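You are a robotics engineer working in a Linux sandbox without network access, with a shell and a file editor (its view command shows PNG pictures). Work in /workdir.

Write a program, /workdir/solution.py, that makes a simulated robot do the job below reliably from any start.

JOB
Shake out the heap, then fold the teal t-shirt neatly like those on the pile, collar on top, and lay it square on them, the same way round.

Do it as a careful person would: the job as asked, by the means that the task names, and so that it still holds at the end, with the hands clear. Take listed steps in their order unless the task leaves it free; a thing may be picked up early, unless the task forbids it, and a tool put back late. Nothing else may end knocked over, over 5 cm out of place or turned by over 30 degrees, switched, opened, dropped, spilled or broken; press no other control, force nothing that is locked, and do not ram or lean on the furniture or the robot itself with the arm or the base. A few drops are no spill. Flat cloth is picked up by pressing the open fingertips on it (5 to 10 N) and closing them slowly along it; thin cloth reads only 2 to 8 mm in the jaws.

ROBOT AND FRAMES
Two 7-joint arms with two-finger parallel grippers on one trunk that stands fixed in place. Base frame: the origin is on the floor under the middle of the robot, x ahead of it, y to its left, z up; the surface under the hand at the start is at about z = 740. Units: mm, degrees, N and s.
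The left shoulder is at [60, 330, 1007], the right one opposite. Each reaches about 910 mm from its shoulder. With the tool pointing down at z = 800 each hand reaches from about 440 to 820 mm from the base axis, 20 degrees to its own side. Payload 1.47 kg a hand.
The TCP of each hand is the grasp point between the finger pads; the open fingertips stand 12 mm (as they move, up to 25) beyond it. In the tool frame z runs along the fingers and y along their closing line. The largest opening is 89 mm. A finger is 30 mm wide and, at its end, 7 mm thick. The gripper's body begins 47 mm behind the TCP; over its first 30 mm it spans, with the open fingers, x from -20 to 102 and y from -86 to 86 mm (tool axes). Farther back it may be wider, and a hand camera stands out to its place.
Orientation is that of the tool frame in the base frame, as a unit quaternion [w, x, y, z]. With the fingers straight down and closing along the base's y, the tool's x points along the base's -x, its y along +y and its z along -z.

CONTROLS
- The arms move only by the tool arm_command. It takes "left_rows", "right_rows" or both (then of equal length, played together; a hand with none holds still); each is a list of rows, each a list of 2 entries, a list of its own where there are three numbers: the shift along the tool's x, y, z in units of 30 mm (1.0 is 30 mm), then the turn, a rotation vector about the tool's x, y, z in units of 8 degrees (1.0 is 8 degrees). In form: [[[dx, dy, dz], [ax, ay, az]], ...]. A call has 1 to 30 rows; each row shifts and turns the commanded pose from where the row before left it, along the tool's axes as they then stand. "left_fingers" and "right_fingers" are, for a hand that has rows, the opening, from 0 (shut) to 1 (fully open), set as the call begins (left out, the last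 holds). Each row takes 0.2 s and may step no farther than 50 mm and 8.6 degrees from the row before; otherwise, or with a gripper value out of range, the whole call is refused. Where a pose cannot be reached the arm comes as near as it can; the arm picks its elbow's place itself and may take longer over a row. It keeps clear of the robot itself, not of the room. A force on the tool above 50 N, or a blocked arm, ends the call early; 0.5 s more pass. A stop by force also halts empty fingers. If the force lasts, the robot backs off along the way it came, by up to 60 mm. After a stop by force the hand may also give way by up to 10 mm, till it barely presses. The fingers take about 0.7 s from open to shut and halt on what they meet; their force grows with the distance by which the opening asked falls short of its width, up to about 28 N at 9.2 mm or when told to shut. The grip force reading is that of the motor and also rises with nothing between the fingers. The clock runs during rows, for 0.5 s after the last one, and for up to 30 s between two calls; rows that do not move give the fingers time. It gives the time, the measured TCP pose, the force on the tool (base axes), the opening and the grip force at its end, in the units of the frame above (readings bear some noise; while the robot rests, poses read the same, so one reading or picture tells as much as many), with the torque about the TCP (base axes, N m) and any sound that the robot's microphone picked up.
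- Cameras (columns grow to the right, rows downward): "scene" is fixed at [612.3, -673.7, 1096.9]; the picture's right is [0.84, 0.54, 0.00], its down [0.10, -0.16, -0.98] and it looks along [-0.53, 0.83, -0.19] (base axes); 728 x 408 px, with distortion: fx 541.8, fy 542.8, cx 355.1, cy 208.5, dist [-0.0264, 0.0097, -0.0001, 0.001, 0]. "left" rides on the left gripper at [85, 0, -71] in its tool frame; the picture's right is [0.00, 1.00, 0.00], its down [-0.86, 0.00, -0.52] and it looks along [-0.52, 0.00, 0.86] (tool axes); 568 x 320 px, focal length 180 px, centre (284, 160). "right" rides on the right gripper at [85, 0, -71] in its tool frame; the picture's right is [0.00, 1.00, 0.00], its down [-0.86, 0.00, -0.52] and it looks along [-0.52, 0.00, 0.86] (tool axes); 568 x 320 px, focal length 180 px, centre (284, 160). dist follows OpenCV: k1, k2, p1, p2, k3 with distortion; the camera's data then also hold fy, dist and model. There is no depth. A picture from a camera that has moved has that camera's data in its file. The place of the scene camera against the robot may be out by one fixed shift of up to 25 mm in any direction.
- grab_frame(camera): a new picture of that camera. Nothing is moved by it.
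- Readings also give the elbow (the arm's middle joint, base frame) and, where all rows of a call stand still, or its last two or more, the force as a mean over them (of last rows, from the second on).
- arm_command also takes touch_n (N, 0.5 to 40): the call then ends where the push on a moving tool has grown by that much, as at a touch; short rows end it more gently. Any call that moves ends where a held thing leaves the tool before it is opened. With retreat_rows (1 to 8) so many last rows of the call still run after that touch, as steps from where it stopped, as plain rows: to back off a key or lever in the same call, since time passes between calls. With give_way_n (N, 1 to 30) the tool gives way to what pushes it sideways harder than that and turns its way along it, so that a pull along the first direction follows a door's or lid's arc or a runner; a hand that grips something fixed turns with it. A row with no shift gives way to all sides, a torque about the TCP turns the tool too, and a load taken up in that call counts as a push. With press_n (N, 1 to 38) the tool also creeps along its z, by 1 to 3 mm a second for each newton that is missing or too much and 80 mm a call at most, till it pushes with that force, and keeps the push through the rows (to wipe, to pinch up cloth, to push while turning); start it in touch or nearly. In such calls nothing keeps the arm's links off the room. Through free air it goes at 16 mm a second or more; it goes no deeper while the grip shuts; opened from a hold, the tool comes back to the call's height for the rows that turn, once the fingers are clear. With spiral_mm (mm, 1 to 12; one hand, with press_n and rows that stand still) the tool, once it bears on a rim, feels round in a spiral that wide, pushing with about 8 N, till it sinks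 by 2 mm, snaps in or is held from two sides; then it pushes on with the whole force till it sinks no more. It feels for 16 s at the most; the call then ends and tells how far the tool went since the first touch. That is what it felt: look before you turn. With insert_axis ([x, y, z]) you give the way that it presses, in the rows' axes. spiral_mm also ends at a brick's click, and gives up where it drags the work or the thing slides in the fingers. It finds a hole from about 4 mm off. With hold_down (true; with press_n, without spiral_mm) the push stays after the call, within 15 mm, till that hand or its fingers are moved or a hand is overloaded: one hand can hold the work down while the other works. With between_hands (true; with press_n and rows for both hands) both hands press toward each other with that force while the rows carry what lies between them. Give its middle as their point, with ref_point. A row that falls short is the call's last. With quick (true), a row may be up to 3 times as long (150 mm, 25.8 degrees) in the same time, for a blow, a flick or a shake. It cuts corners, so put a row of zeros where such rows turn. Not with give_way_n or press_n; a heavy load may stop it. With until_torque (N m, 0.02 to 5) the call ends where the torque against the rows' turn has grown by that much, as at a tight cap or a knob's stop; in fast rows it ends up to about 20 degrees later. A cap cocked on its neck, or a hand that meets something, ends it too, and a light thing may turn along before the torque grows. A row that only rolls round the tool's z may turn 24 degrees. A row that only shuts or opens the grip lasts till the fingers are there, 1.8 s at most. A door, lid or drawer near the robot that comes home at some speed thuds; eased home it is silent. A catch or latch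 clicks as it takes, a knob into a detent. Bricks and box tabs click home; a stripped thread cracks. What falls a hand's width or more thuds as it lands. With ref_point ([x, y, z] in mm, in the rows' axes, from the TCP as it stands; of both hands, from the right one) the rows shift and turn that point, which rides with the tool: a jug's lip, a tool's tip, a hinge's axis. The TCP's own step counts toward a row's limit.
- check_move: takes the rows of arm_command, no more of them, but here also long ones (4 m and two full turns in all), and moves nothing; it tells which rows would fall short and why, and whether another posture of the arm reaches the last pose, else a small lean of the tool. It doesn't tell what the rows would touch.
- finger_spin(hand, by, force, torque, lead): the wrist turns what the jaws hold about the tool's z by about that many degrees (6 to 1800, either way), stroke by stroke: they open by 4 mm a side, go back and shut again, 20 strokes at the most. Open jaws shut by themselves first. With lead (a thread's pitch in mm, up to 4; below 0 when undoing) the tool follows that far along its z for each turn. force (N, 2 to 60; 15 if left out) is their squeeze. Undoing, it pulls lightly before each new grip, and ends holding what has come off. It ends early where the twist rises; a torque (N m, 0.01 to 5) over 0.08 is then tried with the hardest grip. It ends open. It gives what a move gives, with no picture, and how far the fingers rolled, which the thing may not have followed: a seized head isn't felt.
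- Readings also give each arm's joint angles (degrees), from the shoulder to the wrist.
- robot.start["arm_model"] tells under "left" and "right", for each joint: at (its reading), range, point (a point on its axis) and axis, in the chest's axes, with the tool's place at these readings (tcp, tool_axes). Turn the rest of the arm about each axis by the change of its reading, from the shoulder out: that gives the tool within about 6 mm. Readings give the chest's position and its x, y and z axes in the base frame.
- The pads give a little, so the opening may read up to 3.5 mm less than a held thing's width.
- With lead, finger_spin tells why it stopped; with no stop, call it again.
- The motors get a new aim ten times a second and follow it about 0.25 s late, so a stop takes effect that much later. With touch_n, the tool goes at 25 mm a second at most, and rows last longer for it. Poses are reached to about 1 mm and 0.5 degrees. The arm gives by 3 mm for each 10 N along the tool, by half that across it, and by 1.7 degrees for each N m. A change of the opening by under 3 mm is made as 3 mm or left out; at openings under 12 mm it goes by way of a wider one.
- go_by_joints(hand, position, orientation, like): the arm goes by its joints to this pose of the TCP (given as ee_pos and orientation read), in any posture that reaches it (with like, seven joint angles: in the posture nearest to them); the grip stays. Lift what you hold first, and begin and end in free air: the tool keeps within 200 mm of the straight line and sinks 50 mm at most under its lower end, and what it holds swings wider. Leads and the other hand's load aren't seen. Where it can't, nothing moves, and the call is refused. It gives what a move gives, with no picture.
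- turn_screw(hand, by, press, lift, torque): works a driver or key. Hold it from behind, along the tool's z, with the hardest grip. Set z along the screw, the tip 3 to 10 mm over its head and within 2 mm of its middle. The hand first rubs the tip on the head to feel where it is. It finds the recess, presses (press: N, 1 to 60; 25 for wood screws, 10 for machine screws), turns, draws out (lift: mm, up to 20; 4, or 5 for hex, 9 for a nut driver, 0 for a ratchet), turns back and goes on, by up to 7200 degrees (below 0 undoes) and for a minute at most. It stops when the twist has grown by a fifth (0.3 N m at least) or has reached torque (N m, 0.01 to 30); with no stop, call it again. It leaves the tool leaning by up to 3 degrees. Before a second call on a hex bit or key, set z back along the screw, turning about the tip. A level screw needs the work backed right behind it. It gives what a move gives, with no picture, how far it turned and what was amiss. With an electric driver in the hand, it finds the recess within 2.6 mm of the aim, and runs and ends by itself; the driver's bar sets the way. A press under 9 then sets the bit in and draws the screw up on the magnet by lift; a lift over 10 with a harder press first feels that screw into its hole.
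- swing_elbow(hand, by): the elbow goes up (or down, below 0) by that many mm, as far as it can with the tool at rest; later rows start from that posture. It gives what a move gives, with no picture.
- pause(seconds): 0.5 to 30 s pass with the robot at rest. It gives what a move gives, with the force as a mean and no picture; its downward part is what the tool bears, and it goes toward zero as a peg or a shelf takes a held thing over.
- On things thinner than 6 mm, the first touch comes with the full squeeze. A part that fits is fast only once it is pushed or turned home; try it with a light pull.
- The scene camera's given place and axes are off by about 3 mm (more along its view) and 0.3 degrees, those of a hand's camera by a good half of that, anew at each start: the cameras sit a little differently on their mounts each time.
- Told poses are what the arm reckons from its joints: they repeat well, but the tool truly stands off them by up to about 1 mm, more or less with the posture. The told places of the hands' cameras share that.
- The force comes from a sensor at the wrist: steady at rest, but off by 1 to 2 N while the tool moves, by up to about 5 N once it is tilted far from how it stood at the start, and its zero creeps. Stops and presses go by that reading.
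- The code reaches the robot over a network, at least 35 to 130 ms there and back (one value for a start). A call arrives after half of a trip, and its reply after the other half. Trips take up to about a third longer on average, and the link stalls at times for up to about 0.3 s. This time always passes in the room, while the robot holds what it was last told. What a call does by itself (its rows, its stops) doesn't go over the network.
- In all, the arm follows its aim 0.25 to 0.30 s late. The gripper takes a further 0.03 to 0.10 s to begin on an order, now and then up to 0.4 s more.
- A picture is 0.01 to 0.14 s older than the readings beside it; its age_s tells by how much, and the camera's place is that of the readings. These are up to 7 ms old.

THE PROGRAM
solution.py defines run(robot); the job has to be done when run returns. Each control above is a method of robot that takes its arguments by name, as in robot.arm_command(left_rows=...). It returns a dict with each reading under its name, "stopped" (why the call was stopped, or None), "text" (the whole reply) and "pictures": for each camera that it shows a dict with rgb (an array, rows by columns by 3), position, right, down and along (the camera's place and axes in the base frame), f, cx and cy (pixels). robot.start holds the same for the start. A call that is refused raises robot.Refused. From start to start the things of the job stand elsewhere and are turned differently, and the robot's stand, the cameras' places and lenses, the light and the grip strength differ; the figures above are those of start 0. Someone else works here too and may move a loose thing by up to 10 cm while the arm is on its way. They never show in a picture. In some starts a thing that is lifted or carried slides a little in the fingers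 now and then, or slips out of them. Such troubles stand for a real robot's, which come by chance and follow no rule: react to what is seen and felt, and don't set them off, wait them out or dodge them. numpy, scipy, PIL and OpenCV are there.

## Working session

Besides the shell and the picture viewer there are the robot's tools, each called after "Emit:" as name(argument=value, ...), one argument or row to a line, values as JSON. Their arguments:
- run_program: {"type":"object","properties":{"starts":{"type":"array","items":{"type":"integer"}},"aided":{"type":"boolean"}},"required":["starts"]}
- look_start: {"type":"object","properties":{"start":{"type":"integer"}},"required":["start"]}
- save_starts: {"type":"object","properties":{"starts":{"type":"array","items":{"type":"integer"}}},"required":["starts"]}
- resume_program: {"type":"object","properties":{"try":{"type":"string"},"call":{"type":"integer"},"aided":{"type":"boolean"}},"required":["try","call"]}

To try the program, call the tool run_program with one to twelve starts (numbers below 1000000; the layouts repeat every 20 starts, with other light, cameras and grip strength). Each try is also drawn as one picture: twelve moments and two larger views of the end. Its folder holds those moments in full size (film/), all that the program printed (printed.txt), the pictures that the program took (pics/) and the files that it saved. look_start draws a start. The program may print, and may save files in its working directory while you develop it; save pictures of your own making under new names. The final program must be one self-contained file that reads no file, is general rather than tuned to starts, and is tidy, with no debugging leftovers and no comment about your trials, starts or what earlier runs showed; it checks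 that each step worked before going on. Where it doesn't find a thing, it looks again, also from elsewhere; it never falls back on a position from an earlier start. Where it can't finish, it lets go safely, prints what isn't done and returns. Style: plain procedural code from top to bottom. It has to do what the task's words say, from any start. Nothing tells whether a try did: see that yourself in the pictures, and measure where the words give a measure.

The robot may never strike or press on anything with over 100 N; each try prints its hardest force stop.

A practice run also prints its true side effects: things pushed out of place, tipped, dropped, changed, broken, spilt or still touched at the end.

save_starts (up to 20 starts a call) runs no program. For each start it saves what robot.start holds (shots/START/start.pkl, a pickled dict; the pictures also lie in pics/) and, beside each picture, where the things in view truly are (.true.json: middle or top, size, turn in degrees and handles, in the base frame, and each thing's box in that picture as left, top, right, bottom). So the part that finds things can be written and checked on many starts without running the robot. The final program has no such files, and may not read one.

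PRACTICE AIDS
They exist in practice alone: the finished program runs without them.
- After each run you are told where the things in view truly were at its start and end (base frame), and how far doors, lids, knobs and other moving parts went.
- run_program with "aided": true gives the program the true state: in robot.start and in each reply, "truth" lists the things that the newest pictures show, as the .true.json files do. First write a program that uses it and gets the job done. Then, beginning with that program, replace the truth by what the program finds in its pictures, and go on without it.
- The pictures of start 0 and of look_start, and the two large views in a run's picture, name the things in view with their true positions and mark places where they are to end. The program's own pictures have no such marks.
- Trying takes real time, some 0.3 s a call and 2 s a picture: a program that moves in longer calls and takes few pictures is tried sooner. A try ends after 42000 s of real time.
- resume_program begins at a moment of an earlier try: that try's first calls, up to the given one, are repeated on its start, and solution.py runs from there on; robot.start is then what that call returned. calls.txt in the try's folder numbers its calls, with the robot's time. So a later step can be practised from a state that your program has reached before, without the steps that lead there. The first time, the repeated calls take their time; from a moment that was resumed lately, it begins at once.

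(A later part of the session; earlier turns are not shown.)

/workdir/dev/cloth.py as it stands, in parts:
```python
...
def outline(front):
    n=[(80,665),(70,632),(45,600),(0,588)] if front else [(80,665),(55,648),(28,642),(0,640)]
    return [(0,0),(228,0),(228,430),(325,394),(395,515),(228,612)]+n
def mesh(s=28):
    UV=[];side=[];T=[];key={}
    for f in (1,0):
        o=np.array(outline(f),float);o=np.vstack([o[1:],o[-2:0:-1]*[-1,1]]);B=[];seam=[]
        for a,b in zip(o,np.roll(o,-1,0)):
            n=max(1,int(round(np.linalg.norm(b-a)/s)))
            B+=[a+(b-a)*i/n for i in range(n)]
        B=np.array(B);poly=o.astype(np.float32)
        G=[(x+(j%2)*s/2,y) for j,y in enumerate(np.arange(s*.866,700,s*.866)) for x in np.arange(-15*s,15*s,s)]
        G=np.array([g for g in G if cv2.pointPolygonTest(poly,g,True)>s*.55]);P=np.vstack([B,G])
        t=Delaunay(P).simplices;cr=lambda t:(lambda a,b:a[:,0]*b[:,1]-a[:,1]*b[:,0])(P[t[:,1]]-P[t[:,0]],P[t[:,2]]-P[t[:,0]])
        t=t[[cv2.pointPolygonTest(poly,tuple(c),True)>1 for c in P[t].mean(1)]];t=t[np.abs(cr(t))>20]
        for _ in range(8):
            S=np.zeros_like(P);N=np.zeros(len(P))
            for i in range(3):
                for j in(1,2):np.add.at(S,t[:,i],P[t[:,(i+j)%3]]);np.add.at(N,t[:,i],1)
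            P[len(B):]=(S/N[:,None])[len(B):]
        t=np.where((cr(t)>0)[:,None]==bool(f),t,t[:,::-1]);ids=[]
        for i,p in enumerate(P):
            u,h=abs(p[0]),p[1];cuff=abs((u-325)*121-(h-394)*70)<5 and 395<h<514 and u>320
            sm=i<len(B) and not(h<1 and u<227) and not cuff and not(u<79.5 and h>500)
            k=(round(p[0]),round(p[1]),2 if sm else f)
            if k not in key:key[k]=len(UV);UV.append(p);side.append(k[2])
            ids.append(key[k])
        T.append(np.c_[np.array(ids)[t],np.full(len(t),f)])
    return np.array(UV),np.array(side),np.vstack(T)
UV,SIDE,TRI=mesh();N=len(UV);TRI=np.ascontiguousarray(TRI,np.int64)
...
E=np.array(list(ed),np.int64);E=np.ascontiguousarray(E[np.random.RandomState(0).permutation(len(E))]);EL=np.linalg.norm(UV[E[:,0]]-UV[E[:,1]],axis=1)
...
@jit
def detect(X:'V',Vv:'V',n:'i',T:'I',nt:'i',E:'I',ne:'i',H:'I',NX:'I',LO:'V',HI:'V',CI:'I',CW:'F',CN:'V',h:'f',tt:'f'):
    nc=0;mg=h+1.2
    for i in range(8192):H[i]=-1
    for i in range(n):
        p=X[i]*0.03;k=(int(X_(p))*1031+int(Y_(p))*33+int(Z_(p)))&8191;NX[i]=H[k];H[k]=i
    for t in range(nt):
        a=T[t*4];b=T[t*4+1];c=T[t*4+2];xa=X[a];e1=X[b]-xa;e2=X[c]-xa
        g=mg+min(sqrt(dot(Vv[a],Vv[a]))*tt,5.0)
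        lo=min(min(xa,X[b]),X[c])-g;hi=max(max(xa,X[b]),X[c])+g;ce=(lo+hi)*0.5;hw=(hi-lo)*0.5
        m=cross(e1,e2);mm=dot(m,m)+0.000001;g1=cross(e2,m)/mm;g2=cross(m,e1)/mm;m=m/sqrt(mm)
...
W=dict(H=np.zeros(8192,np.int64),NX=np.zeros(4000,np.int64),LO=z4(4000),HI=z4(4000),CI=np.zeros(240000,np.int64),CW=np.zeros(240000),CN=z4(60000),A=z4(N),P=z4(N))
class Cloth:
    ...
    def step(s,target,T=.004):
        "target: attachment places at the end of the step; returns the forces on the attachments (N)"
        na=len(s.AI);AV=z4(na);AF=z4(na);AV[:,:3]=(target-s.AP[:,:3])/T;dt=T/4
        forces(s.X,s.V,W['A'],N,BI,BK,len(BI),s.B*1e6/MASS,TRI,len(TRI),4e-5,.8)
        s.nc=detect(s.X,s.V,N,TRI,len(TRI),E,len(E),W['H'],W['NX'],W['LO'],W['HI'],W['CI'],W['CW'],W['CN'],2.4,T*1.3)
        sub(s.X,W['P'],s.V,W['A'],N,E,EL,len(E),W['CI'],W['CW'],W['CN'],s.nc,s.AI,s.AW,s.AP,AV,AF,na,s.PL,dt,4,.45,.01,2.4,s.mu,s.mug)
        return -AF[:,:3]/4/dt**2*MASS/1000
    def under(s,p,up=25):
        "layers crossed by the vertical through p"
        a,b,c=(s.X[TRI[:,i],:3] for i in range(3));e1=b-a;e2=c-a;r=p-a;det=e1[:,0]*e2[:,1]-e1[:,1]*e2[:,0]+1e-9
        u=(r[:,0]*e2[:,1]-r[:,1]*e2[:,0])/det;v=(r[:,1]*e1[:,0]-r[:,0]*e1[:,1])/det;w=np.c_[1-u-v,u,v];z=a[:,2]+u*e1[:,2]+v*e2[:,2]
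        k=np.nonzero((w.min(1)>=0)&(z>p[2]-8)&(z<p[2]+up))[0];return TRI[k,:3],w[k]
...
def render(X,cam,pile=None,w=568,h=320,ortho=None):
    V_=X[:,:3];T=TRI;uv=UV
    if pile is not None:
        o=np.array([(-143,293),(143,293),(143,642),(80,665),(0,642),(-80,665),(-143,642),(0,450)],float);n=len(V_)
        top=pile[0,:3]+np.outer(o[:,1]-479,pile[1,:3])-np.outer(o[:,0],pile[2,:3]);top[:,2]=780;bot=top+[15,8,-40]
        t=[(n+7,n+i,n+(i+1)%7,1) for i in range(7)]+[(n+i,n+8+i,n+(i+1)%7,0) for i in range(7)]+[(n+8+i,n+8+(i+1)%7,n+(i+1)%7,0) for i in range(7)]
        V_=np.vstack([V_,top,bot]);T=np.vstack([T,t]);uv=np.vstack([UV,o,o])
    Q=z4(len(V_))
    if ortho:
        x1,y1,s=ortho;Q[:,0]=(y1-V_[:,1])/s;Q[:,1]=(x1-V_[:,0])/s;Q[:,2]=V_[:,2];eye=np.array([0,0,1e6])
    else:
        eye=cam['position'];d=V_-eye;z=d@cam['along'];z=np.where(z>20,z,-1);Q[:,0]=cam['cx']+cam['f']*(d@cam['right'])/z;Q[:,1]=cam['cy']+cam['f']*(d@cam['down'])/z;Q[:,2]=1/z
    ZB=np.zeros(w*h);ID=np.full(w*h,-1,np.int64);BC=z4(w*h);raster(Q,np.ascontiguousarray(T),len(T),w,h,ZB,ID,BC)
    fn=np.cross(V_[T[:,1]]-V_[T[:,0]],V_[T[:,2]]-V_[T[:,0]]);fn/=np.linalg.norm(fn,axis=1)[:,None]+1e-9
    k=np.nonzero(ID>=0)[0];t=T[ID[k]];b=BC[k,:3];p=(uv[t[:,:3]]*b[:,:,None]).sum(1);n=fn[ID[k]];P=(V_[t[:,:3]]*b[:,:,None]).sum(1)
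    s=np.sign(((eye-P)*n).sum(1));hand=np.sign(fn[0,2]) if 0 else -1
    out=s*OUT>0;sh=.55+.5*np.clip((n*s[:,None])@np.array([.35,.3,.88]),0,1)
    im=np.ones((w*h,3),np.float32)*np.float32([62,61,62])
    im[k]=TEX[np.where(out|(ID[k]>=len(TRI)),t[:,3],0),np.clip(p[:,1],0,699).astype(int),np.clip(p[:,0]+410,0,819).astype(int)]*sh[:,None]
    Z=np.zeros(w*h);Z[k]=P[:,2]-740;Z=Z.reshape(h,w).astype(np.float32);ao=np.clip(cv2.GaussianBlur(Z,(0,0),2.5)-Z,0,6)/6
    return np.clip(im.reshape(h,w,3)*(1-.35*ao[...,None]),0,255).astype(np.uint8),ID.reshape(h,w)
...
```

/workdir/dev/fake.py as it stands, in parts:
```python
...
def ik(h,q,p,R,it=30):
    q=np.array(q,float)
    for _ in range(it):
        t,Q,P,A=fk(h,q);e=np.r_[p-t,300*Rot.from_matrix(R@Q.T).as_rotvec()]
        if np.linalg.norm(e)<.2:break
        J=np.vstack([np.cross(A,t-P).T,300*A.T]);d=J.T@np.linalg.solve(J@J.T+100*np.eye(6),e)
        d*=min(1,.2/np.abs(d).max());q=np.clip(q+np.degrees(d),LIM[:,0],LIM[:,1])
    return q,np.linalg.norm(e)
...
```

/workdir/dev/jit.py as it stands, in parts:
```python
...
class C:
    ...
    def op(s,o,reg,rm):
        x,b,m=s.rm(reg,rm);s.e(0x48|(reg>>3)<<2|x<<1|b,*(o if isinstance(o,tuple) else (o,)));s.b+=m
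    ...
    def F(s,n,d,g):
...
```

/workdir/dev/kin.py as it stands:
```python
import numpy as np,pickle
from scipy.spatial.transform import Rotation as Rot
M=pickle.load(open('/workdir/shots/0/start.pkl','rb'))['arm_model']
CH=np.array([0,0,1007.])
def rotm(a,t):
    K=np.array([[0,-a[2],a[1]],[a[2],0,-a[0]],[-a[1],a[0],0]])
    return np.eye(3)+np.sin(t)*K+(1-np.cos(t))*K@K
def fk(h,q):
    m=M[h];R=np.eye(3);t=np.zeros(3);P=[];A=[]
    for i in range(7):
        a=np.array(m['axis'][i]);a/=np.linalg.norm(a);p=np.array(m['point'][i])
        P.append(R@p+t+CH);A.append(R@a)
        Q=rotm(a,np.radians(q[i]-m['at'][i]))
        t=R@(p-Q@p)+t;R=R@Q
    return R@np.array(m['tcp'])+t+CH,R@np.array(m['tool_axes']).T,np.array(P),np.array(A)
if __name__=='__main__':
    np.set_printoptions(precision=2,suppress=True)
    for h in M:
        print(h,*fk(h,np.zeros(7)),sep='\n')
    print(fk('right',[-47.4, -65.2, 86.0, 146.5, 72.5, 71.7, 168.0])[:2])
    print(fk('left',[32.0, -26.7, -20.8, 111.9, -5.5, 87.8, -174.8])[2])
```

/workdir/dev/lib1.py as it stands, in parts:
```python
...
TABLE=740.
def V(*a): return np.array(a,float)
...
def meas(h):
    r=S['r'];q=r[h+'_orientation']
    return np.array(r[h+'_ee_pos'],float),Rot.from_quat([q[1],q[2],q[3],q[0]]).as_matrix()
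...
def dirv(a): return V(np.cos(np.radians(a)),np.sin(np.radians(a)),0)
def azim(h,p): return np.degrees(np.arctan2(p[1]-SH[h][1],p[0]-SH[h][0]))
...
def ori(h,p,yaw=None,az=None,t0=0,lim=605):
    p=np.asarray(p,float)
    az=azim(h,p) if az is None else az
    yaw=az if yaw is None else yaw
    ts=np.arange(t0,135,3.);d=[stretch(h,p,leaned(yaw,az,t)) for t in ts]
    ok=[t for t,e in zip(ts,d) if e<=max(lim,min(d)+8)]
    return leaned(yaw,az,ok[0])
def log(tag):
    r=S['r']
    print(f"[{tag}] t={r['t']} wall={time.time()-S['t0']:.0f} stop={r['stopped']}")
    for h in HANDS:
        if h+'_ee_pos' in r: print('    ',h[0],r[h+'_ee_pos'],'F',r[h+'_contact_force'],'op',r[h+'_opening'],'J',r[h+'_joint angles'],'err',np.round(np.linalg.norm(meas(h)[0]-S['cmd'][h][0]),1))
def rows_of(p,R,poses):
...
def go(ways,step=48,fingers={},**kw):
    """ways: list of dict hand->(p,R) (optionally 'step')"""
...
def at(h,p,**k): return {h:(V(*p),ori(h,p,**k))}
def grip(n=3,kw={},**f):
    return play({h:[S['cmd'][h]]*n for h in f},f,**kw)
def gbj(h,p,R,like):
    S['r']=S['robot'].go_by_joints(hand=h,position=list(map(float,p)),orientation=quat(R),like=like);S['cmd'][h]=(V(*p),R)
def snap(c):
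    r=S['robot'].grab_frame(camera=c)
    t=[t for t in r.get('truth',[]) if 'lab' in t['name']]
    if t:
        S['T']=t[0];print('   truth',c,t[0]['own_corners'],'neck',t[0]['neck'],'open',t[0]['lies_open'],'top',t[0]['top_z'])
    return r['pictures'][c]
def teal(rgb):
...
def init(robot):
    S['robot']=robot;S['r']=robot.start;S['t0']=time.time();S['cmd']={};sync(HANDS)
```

```bash
cd /workdir/dev; python - <<'E'
s=open('cloth.py').read()
a=s.index("@jit\ndef detect");b=s.index("@jit\ndef sub")
new='''@jit
def broad(X:'V',Vv:'V',n:'i',T:'I',nt:'i',E:'I',ne:'i',H:'I',NX:'I',LO:'V',HI:'V',K:'I',CNT:'I',h:'f',tt:'f'):
    nc=0;mg=h+2.5
    for i in range(8192):H[i]=-1
    for i in range(n):
        p=X[i]*0.03;k=(int(X_(p))*1031+int(Y_(p))*33+int(Z_(p)))&8191;NX[i]=H[k];H[k]=i
    for t in range(nt):
        a=T[t*4];b=T[t*4+1];c=T[t*4+2];xa=X[a];e1=X[b]-xa;e2=X[c]-xa
        g=mg+min(sqrt(dot(Vv[a],Vv[a]))*tt,9.0)
        lo=min(min(xa,X[b]),X[c])-g;hi=max(max(xa,X[b]),X[c])+g
        m=cross(e1,e2);mm=dot(m,m)+0.000001;g1=cross(e2,m)/mm;g2=cross(m,e1)/mm;m=m/sqrt(mm)
        for ix in range(int(X_(lo)*0.03),int(X_(hi)*0.03)+1):
            for iy in range(int(Y_(lo)*0.03),int(Y_(hi)*0.03)+1):
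                for iz in range(int(Z_(lo)*0.03),int(Z_(hi)*0.03)+1):
                    j=H[(ix*1031+iy*33+iz)&8191]
                    for _ in range(999):
                        if j<0:break
                        i=j;j=NX[j];r=X[i]-xa;u=dot(r,g1);v=dot(r,g2);s=min(min(u,v),1.0-u-v)
                        if s<-0.5 or i==a or i==b or i==c:continue
                        w=Vv[i]-Vv[a]*(1.0-u-v)-Vv[b]*u-Vv[c]*v;w=sqrt(dot(w,w))*tt
                        if abs(dot(r,m))<mg+w and s>-0.15-w*0.05 and nc<99000:
                            k=nc*4;K[k]=i;K[k+1]=a;K[k+2]=b;K[k+3]=c;nc+=1
    CNT[0]=nc
    for i in range(8192):H[i]=-1
    for t in range(ne):
        a=E[t*2];b=E[t*2+1];xa=X[a];e1=X[b]-xa;p=xa+e1*0.5;aa=dot(e1,e1)
        g=mg*0.5+min(sqrt(dot(Vv[a],Vv[a]))*tt*0.5,4.0);hw=abs(e1)*0.5+g;LO[t]=p;HI[t]=hw
        lo=(p-hw-16.0)*0.03;hi=(p+hw+16.0)*0.03
        for ix in range(int(X_(lo)),int(X_(hi))+1):
            for iy in range(int(Y_(lo)),int(Y_(hi))+1):
                for iz in range(int(Z_(lo)),int(Z_(hi))+1):
                    j=H[(ix*1031+iy*33+iz)&8191]
                    for _ in range(999):
                        if j<0:break
                        i=j;j=NX[j];r=max(abs(LO[i]-p)-HI[i]-hw,0.0)
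                        if dot(r,r)>0.0:continue
                        c=E[i*2];q=E[i*2+1]
                        if c==a or c==b or q==a or q==b:continue
                        e2=X[q]-X[c];r=xa-X[c];ee=dot(e2,e2);bb=dot(e1,e2);cc=dot(e1,r);ff=dot(e2,r);s=1.0/(aa*ee-bb*bb+1.0)
                        u=(bb*ff-cc*ee)*s;v=(aa*ff-bb*cc)*s;s=min(min(u,v),1.0-max(u,v))
                        if s<-0.4:continue
                        r=r+e1*u-e2*v;w=Vv[a]*(1.0-u)+Vv[b]*u-Vv[c]*(1.0-v)-Vv[q]*v;w=sqrt(dot(w,w))*tt
                        if sqrt(dot(r,r))<mg+w and s>-0.03-w*0.05 and nc<99000:
                            k=nc*4;K[k]=a;K[k+1]=b;K[k+2]=c;K[k+3]=q;nc+=1
        p=p*0.03;k=(int(X_(p))*1031+int(Y_(p))*33+int(Z_(p)))&8191;NX[t]=H[k];H[k]=t
    CNT[1]=nc
@jit
def detect(X:'V',Vv:'V',K:'I',CNT:'I',CI:'I',CW:'F',CN:'V',h:'f',tt:'f'):
    nc=0;mg=h+0.8
    for t in range(CNT[0]):
        k=t*4;i=K[k];a=K[k+1];b=K[k+2];c=K[k+3];xa=X[a];e1=X[b]-xa;e2=X[c]-xa;r=X[i]-xa
        aa=dot(e1,e1);bb=dot(e1,e2);ee=dot(e2,e2);cc=dot(e1,r);ff=dot(e2,r);s=1.0/(aa*ee-bb*bb+0.01);u=(ee*cc-bb*ff)*s;v=(aa*ff-bb*cc)*s
        if min(min(u,v),1.0-u-v)<-0.12:continue
        u=max(u,0.0);v=max(v,0.0);s=1.0/max(u+v,1.0);u=u*s;v=v*s;w=1.0-u-v
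        r=r-e1*u-e2*v;d=sqrt(dot(r,r))+0.000001;r=r/d
        if d+min(dot(Vv[i]-Vv[a]*w-Vv[b]*u-Vv[c]*v,r),0.0)*tt<mg and nc<59000:
            k=nc*4;CI[k]=i;CI[k+1]=a;CI[k+2]=b;CI[k+3]=c;CW[k]=1.0;CW[k+1]=-w;CW[k+2]=-u;CW[k+3]=-v;CN[nc]=r;nc+=1
    for t in range(CNT[0],CNT[1]):
        k=t*4;a=K[k];b=K[k+1];c=K[k+2];q=K[k+3];xa=X[a];e1=X[b]-xa;aa=dot(e1,e1)
        e2=X[q]-X[c];r=xa-X[c];ee=dot(e2,e2);bb=dot(e1,e2);cc=dot(e1,r);ff=dot(e2,r);s=1.0/(aa*ee-bb*bb+1.0)
        u=(bb*ff-cc*ee)*s;v=(aa*ff-bb*cc)*s
        if min(u,v)<0.0 or max(u,v)>1.0:continue
        r=r+e1*u-e2*v;d=sqrt(dot(r,r))+0.000001;r=r/d
        if d+min(dot(Vv[a]*(1.0-u)+Vv[b]*u-Vv[c]*(1.0-v)-Vv[q]*v,r),0.0)*tt<mg and nc<59000:
            k=nc*4;CI[k]=a;CI[k+1]=b;CI[k+2]=c;CI[k+3]=q;CW[k]=1.0-u;CW[k+1]=u;CW[k+2]=v-1.0;CW[k+3]=-v;CN[nc]=r;nc+=1
    return nc
'''
s=s[:a]+new+s[b:]
s=s.replace("W=dict(","W=dict(K=np.zeros(400000,np.int64),CNT=np.zeros(2,np.int64),k=0,")
s=s.replace("        s.nc=detect(s.X,s.V,N,TRI,len(TRI),E,len(E),W['H'],W['NX'],W['LO'],W['HI'],W['CI'],W['CW'],W['CN'],2.4,T*1.3)\n",
"""        if W['k']%6==0 or W.get('who') is not s:broad(s.X,s.V,N,TRI,len(TRI),E,len(E),W['H'],W['NX'],W['LO'],W['HI'],W['K'],W['CNT'],2.4,T*7);W['who']=s
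        W['k']+=1;s.nc=detect(s.X,s.V,W['K'],W['CNT'],W['CI'],W['CW'],W['CN'],2.4,T*1.3)
""")
s=s.replace("dt=T/4","dt=T/5").replace("dt,4,.45","dt,5,.5").replace("-AF[:,:3]/4/","-AF[:,:3]/5/")
open('cloth.py','w').write(s)
E
python cloth.py
```

```text
1011 1960 2973
0.9218730926513672 8614 0.052819913136659125 744.2607795798925
3.1473801136016846 2959 235.62603026505258 831.4170906890727 [ 0.00770839  0.002044   -1.36929119]
3.730186939239502 3846 35.09258901303269 74.66317921344569 [ 0.00278265 -0.02480455 -0.00924516]
```

```bash
cd /workdir; python - <<'E'
import json,numpy as np,glob,re,ast
for s in range(20):
    seen={}
    for c in ['left','scene','right']:
        t=json.load(open(f'shots/{s}/pics/000_{c}.true.json'))['things']
        for o in t:
            if 'folded' in o['name']: seen[o['centre'][2]]=o
            if 'lab' in o['name']: heap=o
    o=seen[max(seen)];lo=seen[min(seen)]
    yaw=o.get('turn',o.get('yaw'));a=np.radians(yaw+90);d=np.array([np.cos(a),np.sin(a)]);n=np.array([-d[1],d[0]]);c=np.array(o['centre'][:2])
    R=c+186*d-110*n;L=c-186*d+110*n;R2=c-186*d-110*n
    print(s,o['centre'],'az',yaw+90,'low',np.subtract(lo['centre'],o['centre']),'Rstart',R.round(),round(np.linalg.norm(R-[60,-330])),'Lend',L.round(),round(np.linalg.norm(L-[60,330])),'Rend',round(np.linalg.norm(R2-[60,-330])),heap['centre'])
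print(o,heap)
D=[]
for f in glob.glob('runs/00[45]*/printed.txt'):
    for l in open(f):
        m=re.search(r'truth \w+ (\[\[.*\]\]) neck (\[.*\]) open',l)
        if m:
            P=np.array(ast.literal_eval(m[1])+[ast.literal_eval(m[2])]);D.append(np.linalg.norm(P[:,None]-P,axis=2))
D=np.array(D);print(len(D));print(D.max(0).round())
E
```

```text
0 [507.0, 243.0, 769.0] az 18.0 low [ 11.   8. -20.] Rstart [718. 196.] 842 Lend [296. 290.] 239 Rend 511 [317.0, -67.0, 784.0]
1 [486.0, 238.0, 769.0] az 0.0 low [ 17.   3. -20.] Rstart [672. 128.] 764 Lend [300. 348.] 241 Rend 517 [334.0, -112.0, 784.0]
2 [527.0, 200.0, 769.0] az 8.0 low [ 14.  14. -20.] Rstart [726. 117.] 802 Lend [328. 283.] 272 Rend 495 [334.0, -112.0, 784.0]
3 [489.0, 261.0, 769.0] az 16.0 low [ 12.  10. -20.] Rstart [698. 207.] 834 Lend [280. 315.] 220 Rend 517 [317.0, -67.0, 784.0]
4 [553.0, 220.0, 769.0] az 3.0 low [ 15.   7. -20.] Rstart [745. 120.] 819 Lend [361. 320.] 302 Rend 532 [333.0, -112.0, 784.0]
5 [535.0, 242.0, 769.0] az -15.0 low [ 15.   6. -20.] Rstart [686.  88.] 753 Lend [384. 396.] 331 Rend 579 [334.0, -112.0, 784.0]
6 [509.0, 212.0, 769.0] az -10.0 low [ 15.   1. -20.] Rstart [673.  71.] 733 Lend [345. 353.] 286 Rend 527 [333.0, -112.0, 784.0]
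7 [535.0, 224.0, 769.0] az 8.0 low [0. 0. 0.] Rstart [734. 141.] 823 Lend [336. 307.] 276 Rend 519 [334.0, -112.0, 784.0]
8 [474.0, 264.0, 769.0] az 14.0 low [ 13.  12. -20.] Rstart [681. 202.] 818 Lend [267. 326.] 207 Rend 513 [317.0, -67.0, 784.0]
9 [429.0, 264.0, 769.0] az -11.0 low [ 15.   3. -20.] Rstart [591. 121.] 696 Lend [267. 407.] 221 Rend 547 [334.0, -112.0, 784.0]
10 [552.0, 215.0, 769.0] az 10.0 low [ 14.  15. -20.] Rstart [754. 139.] 838 Lend [350. 291.] 292 Rend 521 [333.0, -112.0, 784.0]
11 [546.0, 251.0, 769.0] az 5.0 low [ 15.  11. -20.] Rstart [741. 158.] 837 Lend [351. 344.] 291 Rend 551 [334.0, -112.0, 784.0]
12 [482.0, 281.0, 769.0] az 3.0 low [ 16.   7. -20.] Rstart [674. 181.] 798 Lend [290. 381.] 236 Rend 548 [334.0, -112.0, 784.0]
13 [433.0, 231.0, 769.0] az -13.0 low [ 15.   4. -20.] Rstart [589.  82.] 671 Lend [277. 380.] 222 Rend 523 [317.0, -67.0, 784.0]
14 [525.0, 243.0, 769.0] az -2.0 low [ 17.   0. -20.] Rstart [707. 127.] 792 Lend [343. 359.] 284 Rend 544 [333.0, -112.0, 784.0]
15 [521.0, 278.0, 769.0] az 2.0 low [ 17.   6. -20.] Rstart [711. 175.] 823 Lend [331. 381.] 276 Rend 565 [317.0, -67.0, 784.0]
16 [522.0, 274.0, 769.0] az 1.0 low [ 17.   5. -20.] Rstart [710. 167.] 818 Lend [334. 381.] 279 Rend 564 [334.0, -112.0, 784.0]
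17 [494.0, 275.0, 769.0] az 11.0 low [ 14.  15. -20.] Rstart [698. 203.] 831 Lend [290. 347.] 231 Rend 536 [334.0, -112.0, 784.0]
18 [449.0, 273.0, 769.0] az 8.0 low [ 14.  14. -20.] Rstart [648. 190.] 785 Lend [250. 356.] 191 Rend 517 [334.0, -112.0, 784.0]
19 [460.0, 250.0, 769.0] az 17.0 low [ 11.   8. -20.] Rstart [670. 199.] 808 Lend [250. 301.] 192 Rend 491 [334.0, -112.0, 784.0]
{'name': 'folded teal t-shirt', 'centre': [460.0, 250.0, 769.0], 'size': [286.0, 372.0, 20.0], 'yaw': -73.0, 'tilt': 0, 'foot_top_z': [760.0, 779.0], 'box': [562, 165, 568, 184]} {'name': 'teal lab t-shirt', 'centre': [334.0, -112.0, 784.0], 'corners': [[224.0, -41.0, 750.0], [270.0, -188.0, 802.0], [424.0, -183.0, 743.0], [399.0, 33.0, 747.0]], 'top_z': 884.0, 'own_corners': [[427.0, -104.0, 744.0], [323.0, -131.0, 742.0], [414.0, 13.0, 752.0], [402.0, -172.0, 741.0]], 'lies_open': 0.12, 'neck': [224.0, -81.0, 745.0], 'box': [443, 0, 568, 82]}
129
[[  0. 441. 824. 567. 700.]
 [441.   0. 583. 793. 717.]
 [824. 583.   0. 709. 380.]
 [567. 793. 709.   0. 380.]
 [700. 717. 380. 380.   0.]]
```

```bash
cd /workdir/dev; python - <<'E'
s=open('cloth.py').read()
s=s.replace("(325,394),(395,515)","(312,412),(368,546)").replace("(228,612)]","(228,615)]")
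s=s.replace("cuff=abs((u-325)*121-(h-394)*70)<5 and 395<h<514 and u>320","cuff=abs((u-312)*134-(h-412)*56)<5 and 413<h<545 and u>305")
open('cloth.py','w').write(s)
E
cat > sim.py <<'E'
"""Fake robot on the local cloth."""
import sys,pickle,json,copy,time,numpy as np,cv2
sys.path.insert(0,'/workdir/dev');sys.path.insert(0,'/workdir')
import cloth as C
from kin import fk
from fake import ik
from scipy.spatial.transform import Rotation as Rot
HANDS=('left','right')
def tipz(op):return 24.6 if op<50 else 24.6-(op-50)/39*12.6
def spheres(h,q,op):
    p,R,P,A=fk(h,q);S=[]
    el=P[3];wr=P[5];sh=P[1];fl=p-R[:,2]*247
    for t in np.linspace(0,1,6):S.append([*(sh+(el-sh)*t),62])
    a=A[4]*np.sign(A[4]@(wr-el));k=wr-a*((wr-el)@a)
    for t in np.linspace(0,1,7):S.append([*(k+(wr-k)*t),50])
    for z in(-247,-205,-165,-125):S.append([*(p+R[:,2]*z),47])
    for l in [(0,50,-75,30),(0,-50,-75,30),(85,0,-71,24),(45,0,-95,22)]+[(0,s*(op/2+4),z,12) for s in(-1,1) for z in(-40,-15,10)]:S.append([*(p+R@l[:3]),l[3]])
    return np.array(S)
FIX=np.array([[60,y,z,68] for y in(330,-330) for z in(780,850,920)]+[[-100,0,z,35] for z in range(760,1700,50)],float)
def heap(seed,c):
    r=np.random.RandomState(seed);c.X[:,1]=-300-C.UV[:,0];c.X[:,0]=200+C.UV[:,1]
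    for i in range(20):c.step(np.zeros((0,3)))
    while 1:
        c.AI,c.AW=c.under(np.array([r.uniform(220,850),r.uniform(-650,50),742]))
        if len(c.AI):break
    c.AP=np.ascontiguousarray((c.X[c.AI]*c.AW[:,:,None]).sum(1));p0=c.AP[:,:3].copy();d=np.array([430,-250,1600])-p0[0]
    for i in range(700):c.step(p0+d*min(1,i/500))
    w=r.uniform(8,14);a=r.uniform(0,6)
    for i in range(600):t=i/600;c.step(p0+d+[60*t*np.cos(w*t+a),60*t*np.sin(w*t+a),-760*t])
    c.AI=c.AI[:0];c.AW=c.AW[:0];c.AP=c.AP[:0]
    for i in range(300):c.step(np.zeros((0,3)))
    c.X[:,:2]+=np.array([330,-110])-(c.X[:,:2].max(0)+c.X[:,:2].min(0))/2;c.V[:]=0
class Sim:
    class Refused(Exception):pass
    def __init__(s,k,flat=None,verbose=True,**kw):
        s.start=pickle.load(open(f'/workdir/shots/{k%20}/start.pkl','rb'));s.k=k;s.verbose=verbose
        th=[o for c in('left','scene') for o in json.load(open(f'/workdir/shots/{k%20}/pics/000_{c}.true.json'))['things'] if 'folded' in o['name'] and o['centre'][2]>760][0]
        s.c=C.Cloth(**kw)
        if flat is None:
            f=f'/tmp/heap{k}.npy'
            try:s.c.X=np.load(f)
            except OSError:heap(k,s.c);np.save(f,s.c.X)
        else:s.c.X[:,:3]=flat
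        a=np.radians(th['yaw']+90);s.c.PL[:,:3]=[[*th['centre'][:2],0],[np.cos(a),np.sin(a),0],[-np.sin(a),np.cos(a),0]]
        s.q={h:np.array(s.start[h+'_joint angles']) for h in HANDS};s.cmd={h:fk(h,s.q[h])[:2] for h in HANDS};s.pose=dict(s.cmd)
        s.op={h:89. for h in HANDS};s.want=dict(s.op);s.att={h:None for h in HANDS};s.F={h:np.zeros(3) for h in HANDS};s.t=0;s.still=0;s.film=[];s.calls=0;s.warn=[];s.slip=0;s.rng=np.random.RandomState(k)
        s.start['pictures']={c:s.picture(c) for c in HANDS}
    def say(s,*a):
        s.warn.append(a)
        if s.verbose:print('   !! call',s.calls,*a)
    def rep(s,stop=None):
        r={'t':round(s.t,1),'stopped':stop,'text':''}
        for h in HANDS:
            p,R,P,A=fk(h,s.q[h]);x=Rot.from_matrix(R).as_quat()
            r.update({h+'_ee_pos':p.round(1).tolist(),h+'_orientation':[x[3],*x[:3]],h+'_contact_force':s.F[h].round(1).tolist(),h+'_opening':max(s.op[h],4. if s.att[h] else 0),h+'_joint angles':s.q[h].round(1).tolist(),h+'_elbow':P[3].tolist()})
        return r
    def catch(s,h):
        p,R=s.pose[h];I=[];Wt=[];L=[];n=[];o=s.op[h]/2
        for y in(-o,o):
            for x in(-9,9):
                i,w=s.c.under(p+R@[x,y,tipz(s.op[h])],45);I.append(i);Wt.append(w);n.append(len(i))
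        I=np.vstack(I);Wt=np.vstack(Wt)
        if min(n)==0:s.say(h,'pinch layers',n)
        if min(n[0]+n[1],n[2]+n[3])==0:return
        X=(s.c.X[I][:,:,:3]*Wt[:,:,None]).sum(1);L=(X-p)@R;s.att[h]=dict(I=I,W=Wt,L=L,o=s.op[h],uv=(C.UV[I]*Wt[:,:,None]).sum(1));s.relink()
        if s.verbose:print('   pinch',h,'layers',n,'uv',np.unique((s.att[h]['uv']/30).round()*30,axis=0).astype(int).tolist() if max(n)>2 else s.att[h]['uv'].mean(0).round())
    def relink(s):
        a=[s.att[h] for h in HANDS if s.att[h]];c=s.c;s.still=0
        c.AI=np.ascontiguousarray(np.vstack([np.zeros((0,3),np.int64)]+[x['I'] for x in a]));c.AW=np.ascontiguousarray(np.vstack([np.zeros((0,3))]+[x['W'] for x in a]));c.AP=np.ascontiguousarray((c.X[c.AI]*c.AW[:,:,None]).sum(1))
    def tick(s,pose):
        "0.02 s"
        moved=False;old=s.pose;s.pose=pose;tg=[]
        for h in HANDS:
            d=np.clip(s.want[h]-s.op[h],-2.5,2.5);s.op[h]+=d;a=s.att[h]
            if a and d>0 and s.op[h]>10:s.att[h]=None;s.relink()
            elif a:
                L=a['L'].copy();k=min(1,(s.op[h]+8)/a['o']);L[:,2]-=(1-k)*(L[:,2]-L[:,2].min())*0+(1-k)*2;L[:,1]*=k;tg.append(pose[h][0]+L@pose[h][1].T)
        tg=np.vstack([np.zeros((0,3))]+tg);p0=s.c.AP[:,:3].copy()
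        if len(tg) and np.abs(tg-p0).max()>.05:s.still=0
        if s.still<10:
            f=sum(s.c.step(p0+(tg-p0)*(i+1)/5) for i in range(5))/5;j=0
            for h in HANDS:
                n=len(s.att[h]['I']) if s.att[h] else 0;s.F[h]=.7*s.F[h]+.3*f[j:j+n].sum(0);j+=n
                if np.linalg.norm(s.F[h])>9 and s.att[h]:s.say(h,'pulled out');s.att[h]=None;s.relink();break
            s.still=s.still+1 if np.percentile(np.abs(s.c.V[:,:3]).max(1),97)<6 else 0
        s.t+=.02
    def check(s,hs):
        S={h:spheres(h,s.q[h],s.op[h]) for h in HANDS};out={}
        gap=lambda a,b:(np.linalg.norm(a[:,None,:3]-b[:,:3],axis=2)-a[:,None,3]-b[:,3]).min()
        out['arm-arm']=gap(S['left'],S['right'])-20
        for h in hs:
            a=S[h];out[h+' fix']=gap(a[6:],FIX)-10;out[h+' wall']=min(880-(a[:,0]+a[:,3]).max(),500-(a[:,1]+a[:,3]).max())-5
            p,R=fk(h,s.q[h])[:2];tips=np.array([p+R@[x,y,tipz(s.op[h])] for x in(-15,15) for y in(-s.op[h]/2-5,s.op[h]/2+5)])
            b=np.vstack([np.c_[tips,np.zeros(4)],a[:-6]]);r=b[:,:3]-s.c.PL[0,:3];on=(np.abs(r@s.c.PL[1,:3])<195+b[:,3]*.7)&(np.abs(r@s.c.PL[2,:3])<150+b[:,3]*.7)
            out[h+' floor']=(b[:,2]-b[:,3]-np.where(on,780,740)).min()+4;out[h+' j6']=abs(s.q[h][5])-6;out[h+' self']=gap(a[13:],a[:4])
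            out[h+' cloth']=gap(np.vstack([a[:15],FIX]),np.c_[s.c.X[::3,:3],np.zeros(len(s.c.X[::3]))])+8
        return out
    def go_by_joints(s,hand,position,orientation,like=None):
        s.calls+=1;R=Rot.from_quat([*orientation[1:],orientation[0]]).as_matrix();s.q[hand],e=ik(hand,s.q[hand] if like is None else like,np.array(position),R,100)
        assert e<2 and not s.att[hand];s.cmd[hand]=s.pose[hand]=(np.array(position),R);s.t+=3.6;return s.rep()
    def pause(s,seconds):
        for i in range(int(seconds*50)):s.tick(s.pose)
        return s.rep()
    def arm_command(s,left_rows=None,right_rows=None,left_fingers=None,right_fingers=None,quick=False,touch_n=None,press_n=None):
        s.calls+=1;rows={h:r for h,r in zip(HANDS,(left_rows,right_rows)) if r};n=len(next(iter(rows.values())));assert n<=30 and all(len(r)==n for r in rows.values())
        Q=[dict(s.q)];CM=[dict(s.cmd)];T=[0];short={}
        for i in range(n):
            q=dict(Q[-1]);cm=dict(CM[-1]);dt=.2
            for h in rows:
                d,w=np.array(rows[h][i],float);k=3 if quick else 1
                assert np.linalg.norm(d)*30<=50*k and np.linalg.norm(w)*8<=8.6*k
                p,R=cm[h];cm[h]=(p+R@d*30,R@Rot.from_rotvec(np.radians(w)*8).as_matrix());q[h],e=ik(h,q[h],*cm[h]);short[h]=max(short.get(h,0),e)
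                dt=max(dt,np.abs(q[h]-Q[-1][h]).max()/(110 if quick else 60),np.linalg.norm(d)*30/25 if touch_n else 0)
            Q.append(q);CM.append(cm);T.append(T[-1]+dt)
        for h in short:
            if short[h]>3:s.say(h,'short',round(short[h]))
        for h,f in zip(HANDS,(left_fingers,right_fingers)):
            if f is not None:
                assert h in rows and 0<=f<=1
                if f<.05 and s.op[h]>10 and not s.att[h]:s.catch(h)
                s.want[h]=f*89
        ts=np.arange(0,T[-1]+.7,.02);PO={};worst={};F0={h:s.F[h].copy() for h in HANDS};stop=None
        for h in rows:
            FK=[fk(h,q[h])[:2] for q in Q];A=np.array([np.r_[p,R.ravel(),q[h]] for (p,R),q in zip(FK,Q)]);A=np.array([np.interp(ts,T,a) for a in A.T]).T
            A=np.vstack([A[:1]]*20+[A]);ker=np.hanning(22)[1:-1];ker/=ker.sum();PO[h]=np.array([np.convolve(a,ker,'valid') for a in A.T]).T
        drop=s.rng.uniform(0,T[-1]) if s.rng.rand()<s.slip else -1
        for j,t in enumerate(ts):
            pose=dict(s.pose)
            for h in rows:
                u,_,v=np.linalg.svd(PO[h][j,3:12].reshape(3,3));pose[h]=(PO[h][j,:3],u@v);s.q[h]=PO[h][j,12:]
            s.tick(pose)
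            if j%8==0:
                for k,v in s.check(rows).items():worst[k]=min(worst.get(k,99),v)
            if touch_n and any(np.linalg.norm(s.F[h]-F0[h])>touch_n for h in rows):stop='force changed';break
            hs=[h for h in rows if s.att[h] and s.op[h]<5]
            if 0<drop<t and hs:h=hs[s.rng.randint(len(hs))];s.att[h]=None;s.relink();stop='the held thing left the tool';s.say(h,'SLIP');break
        s.cmd=dict(s.pose) if stop else CM[-1]
        for j in range(12):s.tick(s.pose)
        while any(abs(s.op[h]-s.want[h])>.1 for h in HANDS) and not any(np.abs(np.array(r)).max()>0 for r in rows.values()):s.tick(s.pose)
        bad={k:round(v) for k,v in worst.items() if v<0}
        if bad:s.say(bad,{h:s.q[h].round().tolist() for h in rows})
        s.frame();return s.rep(stop)
    def frame(s):s.film.append((s.calls,s.t,s.c.X.copy(),dict(s.pose),s.still))
    def picture(s,h):
        p,R=s.pose[h];cam=dict(position=p+R@[85,0,-71],right=R[:,1],down=R@[-.8565,0,-.516],along=R@[-.516,0,.8565],f=180.2,cx=284.,cy=160.)
        im,_=C.render(s.c.X,cam,s.c.PL);o=HANDS[1-HANDS.index(h)]
        for x in np.vstack([spheres(o,s.q[o],s.op[o]),FIX]):
            d=x[:3]-cam['position'];z=d@cam['along']
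            if z>x[3]:cv2.circle(im,(int(284+180*(d@cam['right'])/z),int(160+180*(d@cam['down'])/z)),int(180*x[3]/z),(200,200,200),-1)
        for g in(-1,1):
            P=np.array([[x,g*(s.op[h]/2+y),z] for x in(-15,15) for y,z in((0,tipz(s.op[h])),(7,tipz(s.op[h])),(0,-47),(25,-47))])-[85,0,-71];z=P@[-.516,0,.8565]
            cv2.fillConvexPoly(im,cv2.convexHull(np.c_[284+180*P[:,1]/z,160+180*(P@[-.8565,0,-.516])/z].astype(np.int32)),(70,70,72))
        cv2.fillConvexPoly(im,np.array([[90,320],[150,250],[418,250],[478,320]]),(220,220,220))
        im=np.clip(cv2.GaussianBlur(im,(0,0),.7)+s.rng.normal(0,2,im.shape),0,255).astype(np.uint8)
        return dict(cam,rgb=im)
    def grab_frame(s,camera):
        for j in range(6):s.tick(s.pose)
        return dict(s.rep(),pictures={camera:s.picture(camera)})
    def where(s,u,h):
        k=np.argsort(np.linalg.norm(C.UV-[u,h],axis=1)+(C.SIDE==0)*99)[:4];A=np.c_[C.UV[k],np.ones(4)];return np.array([u,h,1])@np.linalg.lstsq(A,s.c.X[k,:3],rcond=None)[0]
    def sheet(s,f,frames=None,cols=5,side=True):
        ims=[];last=None
        for n,t,X,pose,still in (s.film if frames is None else frames):
            if frames is None and last is not None and np.abs(X-last).max()<25:continue
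            last=X
            if X[:,2].max()>1000 and side:
                e=np.array([1500.,-1100,1400]);a=np.array([480,-250,1130])-e;a/=np.linalg.norm(a);r=np.cross(a,[0,0,1]);r/=np.linalg.norm(r)
                im=C.render(X,dict(position=e,along=a,right=r,down=np.cross(a,r),f=310,cx=160,cy=100),s.c.PL,320,200)[0]
            else:
                im=C.render(X,None,s.c.PL,320,200,(900,480,4))[0]
                for h in HANDS:cv2.circle(im,(int((480-pose[h][0][1])/4),int((900-pose[h][0][0])/4)),3,(255,80,80) if h=='left' else (255,255,0),1)
            cv2.putText(im,f'{n} t{t:.0f}',(3,12),0,.4,(255,255,255),1);im[-1]=0;im[:,-1]=0;ims.append(im)
        while len(ims)%cols:ims.append(ims[0]*0)
        cv2.imwrite(f,np.vstack([np.hstack(ims[i:i+cols]) for i in range(0,len(ims),cols)])[:,:,::-1])
    def score(s):
        X=s.c.X;r=X[:,:3]-s.c.PL[0,:3];a=r@s.c.PL[1,:3];b=r@s.c.PL[2,:3];k=np.argmin(np.linalg.norm(C.UV-[0,588],axis=1)+(C.SIDE==0)*99);j=np.argmin(np.linalg.norm(C.UV-[0,500],axis=1)+(C.SIDE!=1)*99)
        near=np.hypot(*(X[:,:2]-X[j,:2]).T)<20
        return dict(collar=round(a.max()-186),fold=round(a.min()+186),left=round(b.max()-143),right=round(b.min()+143),neck=round(b[k]),up=bool(X[j,2]>X[near,2].max()-6),top=round(X[:,2].max()-780),low=round(X[:,2].min()-780))
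def flatshirt(x,y,az,up=1):
    "hem middle at x,y; collar toward az"
    a=np.radians(az);d=np.array([np.cos(a),np.sin(a)]);n=np.array([d[1],-d[0]])*up
    return np.c_[[x,y]+np.outer(C.UV[:,1],d)+np.outer(C.UV[:,0],n),744+up*np.array([-1.5,1.5,0])[C.SIDE]]
E
cat > tB.py <<'E'
from sim import *
exec(open('lib1.py').read())
B=float(sys.argv[1]);az=-60
r=Sim(0,flat=flatshirt(470,-20,-90),B=B);init(r)
gbj('left',V(520,130,1150),ori('left',V(520,130,1150)),[24,0,0,90,0,75,0]);gbj('right',V(480,-450,1200),ori('right',V(480,-450,1200)),[0,0,0,90,0,75,0])
def pinch(tg,op=.45):
    w=[{},{},{}]
    for h,(q,yaw) in tg.items():
        p=V(q[0],q[1],TABLE+26);R=ori(h,p,yaw=yaw,az=yaw if abs((yaw-azim(h,p)+90)%180-90)<50 else None,lim=630);p[2]=TABLE+15*np.sqrt(max(0,1-R[2,2]**2))+24.6*(-R[2,2])+1
        for x,z in zip(w,(90,20,0)):x[h]=(p+V(0,0,z),R)
    go([dict(w[0],step=100),dict(w[1],step=45),dict(w[2],step=12)],fingers={h:op for h in tg});grip(1,**{h:0 for h in tg})
a,b=r.where(-143,28),r.where(-143,612);print(a,b)
pinch({'left':(a,-90),'right':(b,-90)})
d=dirv(az);n=dirv(az+90);L=np.linalg.norm(a-b)
def both(p,yaw=az,**k):return {**at('left',p,yaw=yaw,**k),**at('right',p+d*L,yaw=yaw,**k)}
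o=V(330,-110,740)
go([{h:(S['cmd'][h][0]+V(0,0,100),None) for h in HANDS},both(o+n*100+V(0,0,560)),{'n':4}],step=80)
go([both(o+n*60+V(0,0,25+500)),both(o-n*165+V(0,0,25+275))],step=40)
go([both(o-n*100+V(0,0,200)),both(o+n*135+V(0,0,35))],step=40)
grip(1,left=.3,right=.3)
go([{h:(S['cmd'][h][0]+V(0,0,100),None) for h in HANDS}]);r.pause(1);r.frame()
print([r.where(u,h).round() for u,h in((-143,30),(143,30),(-143,600),(143,600))])
a,b=r.where(-100,300),r.where(100,300)
pinch({'left':(a,az+90),'right':(b,az+90)})
c=r.c.PL[0,:3]+[0,0,780];d=r.c.PL[1,:3];n=r.c.PL[2,:3];paz=np.degrees(np.arctan2(d[1],d[0]))
def two(p):return {**at('left',p+n*100,yaw=paz+90),**at('right',p-n*100,yaw=paz+90)}
go([{h:(S['cmd'][h][0]+V(0,0,450),None) for h in HANDS},{'n':2}],step=50)
go([two(c+d*190+V(0,0,420)),{'n':4}],step=40)
go([two(c+d*180+V(0,0,375)),two(c+d*100+V(0,0,270)),two(c-d*175+V(0,0,45))],step=40)
grip(1,left=.3,right=.3)
go([{h:(S['cmd'][h][0]+V(0,0,100),None) for h in HANDS}]);r.pause(1);r.frame()
print(r.score());r.sheet(f'/workdir/v/{sys.argv[2]}.png',r.film[2:])
E
(python tB.py 1e-5 a > /tmp/a.txt 2>&1 &  time python tB.py 4e-5 b; wait; cat /tmp/a.txt)
```

```text
[613.  -48.  745.5] [ 613.  -632.   745.5]
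   pinch left layers [2, 2, 2, 2] uv [-143.   28.]
   pinch right layers [2, 2, 2, 2] uv [-143.  612.]
[array([457., -48., 759.]), array([ 223., -183.,  766.]), array([ 736., -532.,  760.]), array([ 513., -666.,  759.])]
   !! call 10 {'left floor': 0} {'left': [52.0, 67.0, -2.0, 55.0, 3.0, 31.0, 80.0], 'right': [-8.0, 1.0, -3.0, 156.0, 0.0, 23.0, -41.0]}
   pinch left layers [4, 4, 2, 2] uv [[-180, 300], [-120, 300], [-120, 330], [-90, 300], [-90, 330]]
   pinch right layers [4, 4, 4, 4] uv [[90, 270], [90, 330], [120, 270], [120, 330], [210, 270], [210, 330]]
   !! call 12 left short 72
   !! call 13 left short 54
   !! call 13 {'left wall': -4} {'left': [14.0, 13.0, -26.0, 71.0, 7.0, 76.0, 98.0], 'right': [24.0, 47.0, 25.0, 53.0, -48.0, 9.0, -38.0]}
   !! call 14 {'left wall': -4} {'left': [21.0, -30.0, -13.0, 170.0, -11.0, 40.0, 126.0], 'right': [14.0, 28.0, 44.0, 113.0, -26.0, 48.0, -36.0]}
{'collar': -26, 'fold': -26, 'left': 62, 'right': -67, 'neck': -5, 'up': True, 'top': 43, 'low': -38}
[613.  -48.  745.5] [ 613.  -632.   745.5]
   pinch left layers [2, 2, 2, 2] uv [-143.   28.]
   pinch right layers [2, 2, 2, 2] uv [-143.  612.]
[array([456., -52., 760.]), array([ 224., -190.,  766.]), array([ 737., -530.,  760.]), array([ 510., -666.,  760.])]
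   !! call 10 {'left floor': 0} {'left': [52.0, 67.0, -2.0, 55.0, 3.0, 31.0, 80.0], 'right': [-8.0, 2.0, -3.0, 156.0, 0.0, 23.0, -41.0]}
   pinch left layers [4, 4, 2, 2] uv [[-180, 300], [-120, 300], [-120, 330], [-90, 300], [-90, 330]]
   pinch right layers [4, 4, 4, 4] uv [[90, 270], [90, 330], [120, 270], [120, 330], [210, 270], [210, 330]]
   !! call 12 left short 72
   !! call 13 left short 55
   !! call 13 {'left wall': -4} {'left': [14.0, 13.0, -26.0, 71.0, 7.0, 76.0, 98.0], 'right': [24.0, 47.0, 25.0, 53.0, -48.0, 9.0, -38.0]}
   !! call 14 {'left wall': -4} {'left': [21.0, -30.0, -14.0, 170.0, -11.0, 40.0, 126.0], 'right': [13.0, 28.0, 44.0, 113.0, -26.0, 48.0, -36.0]}
{'collar': -37, 'fold': -26, 'left': 59, 'right': -60, 'neck': -11, 'up': True, 'top': 52, 'low': -38}
real	0m19.495s
user	0m35.044s
sys	0m0.316s
```

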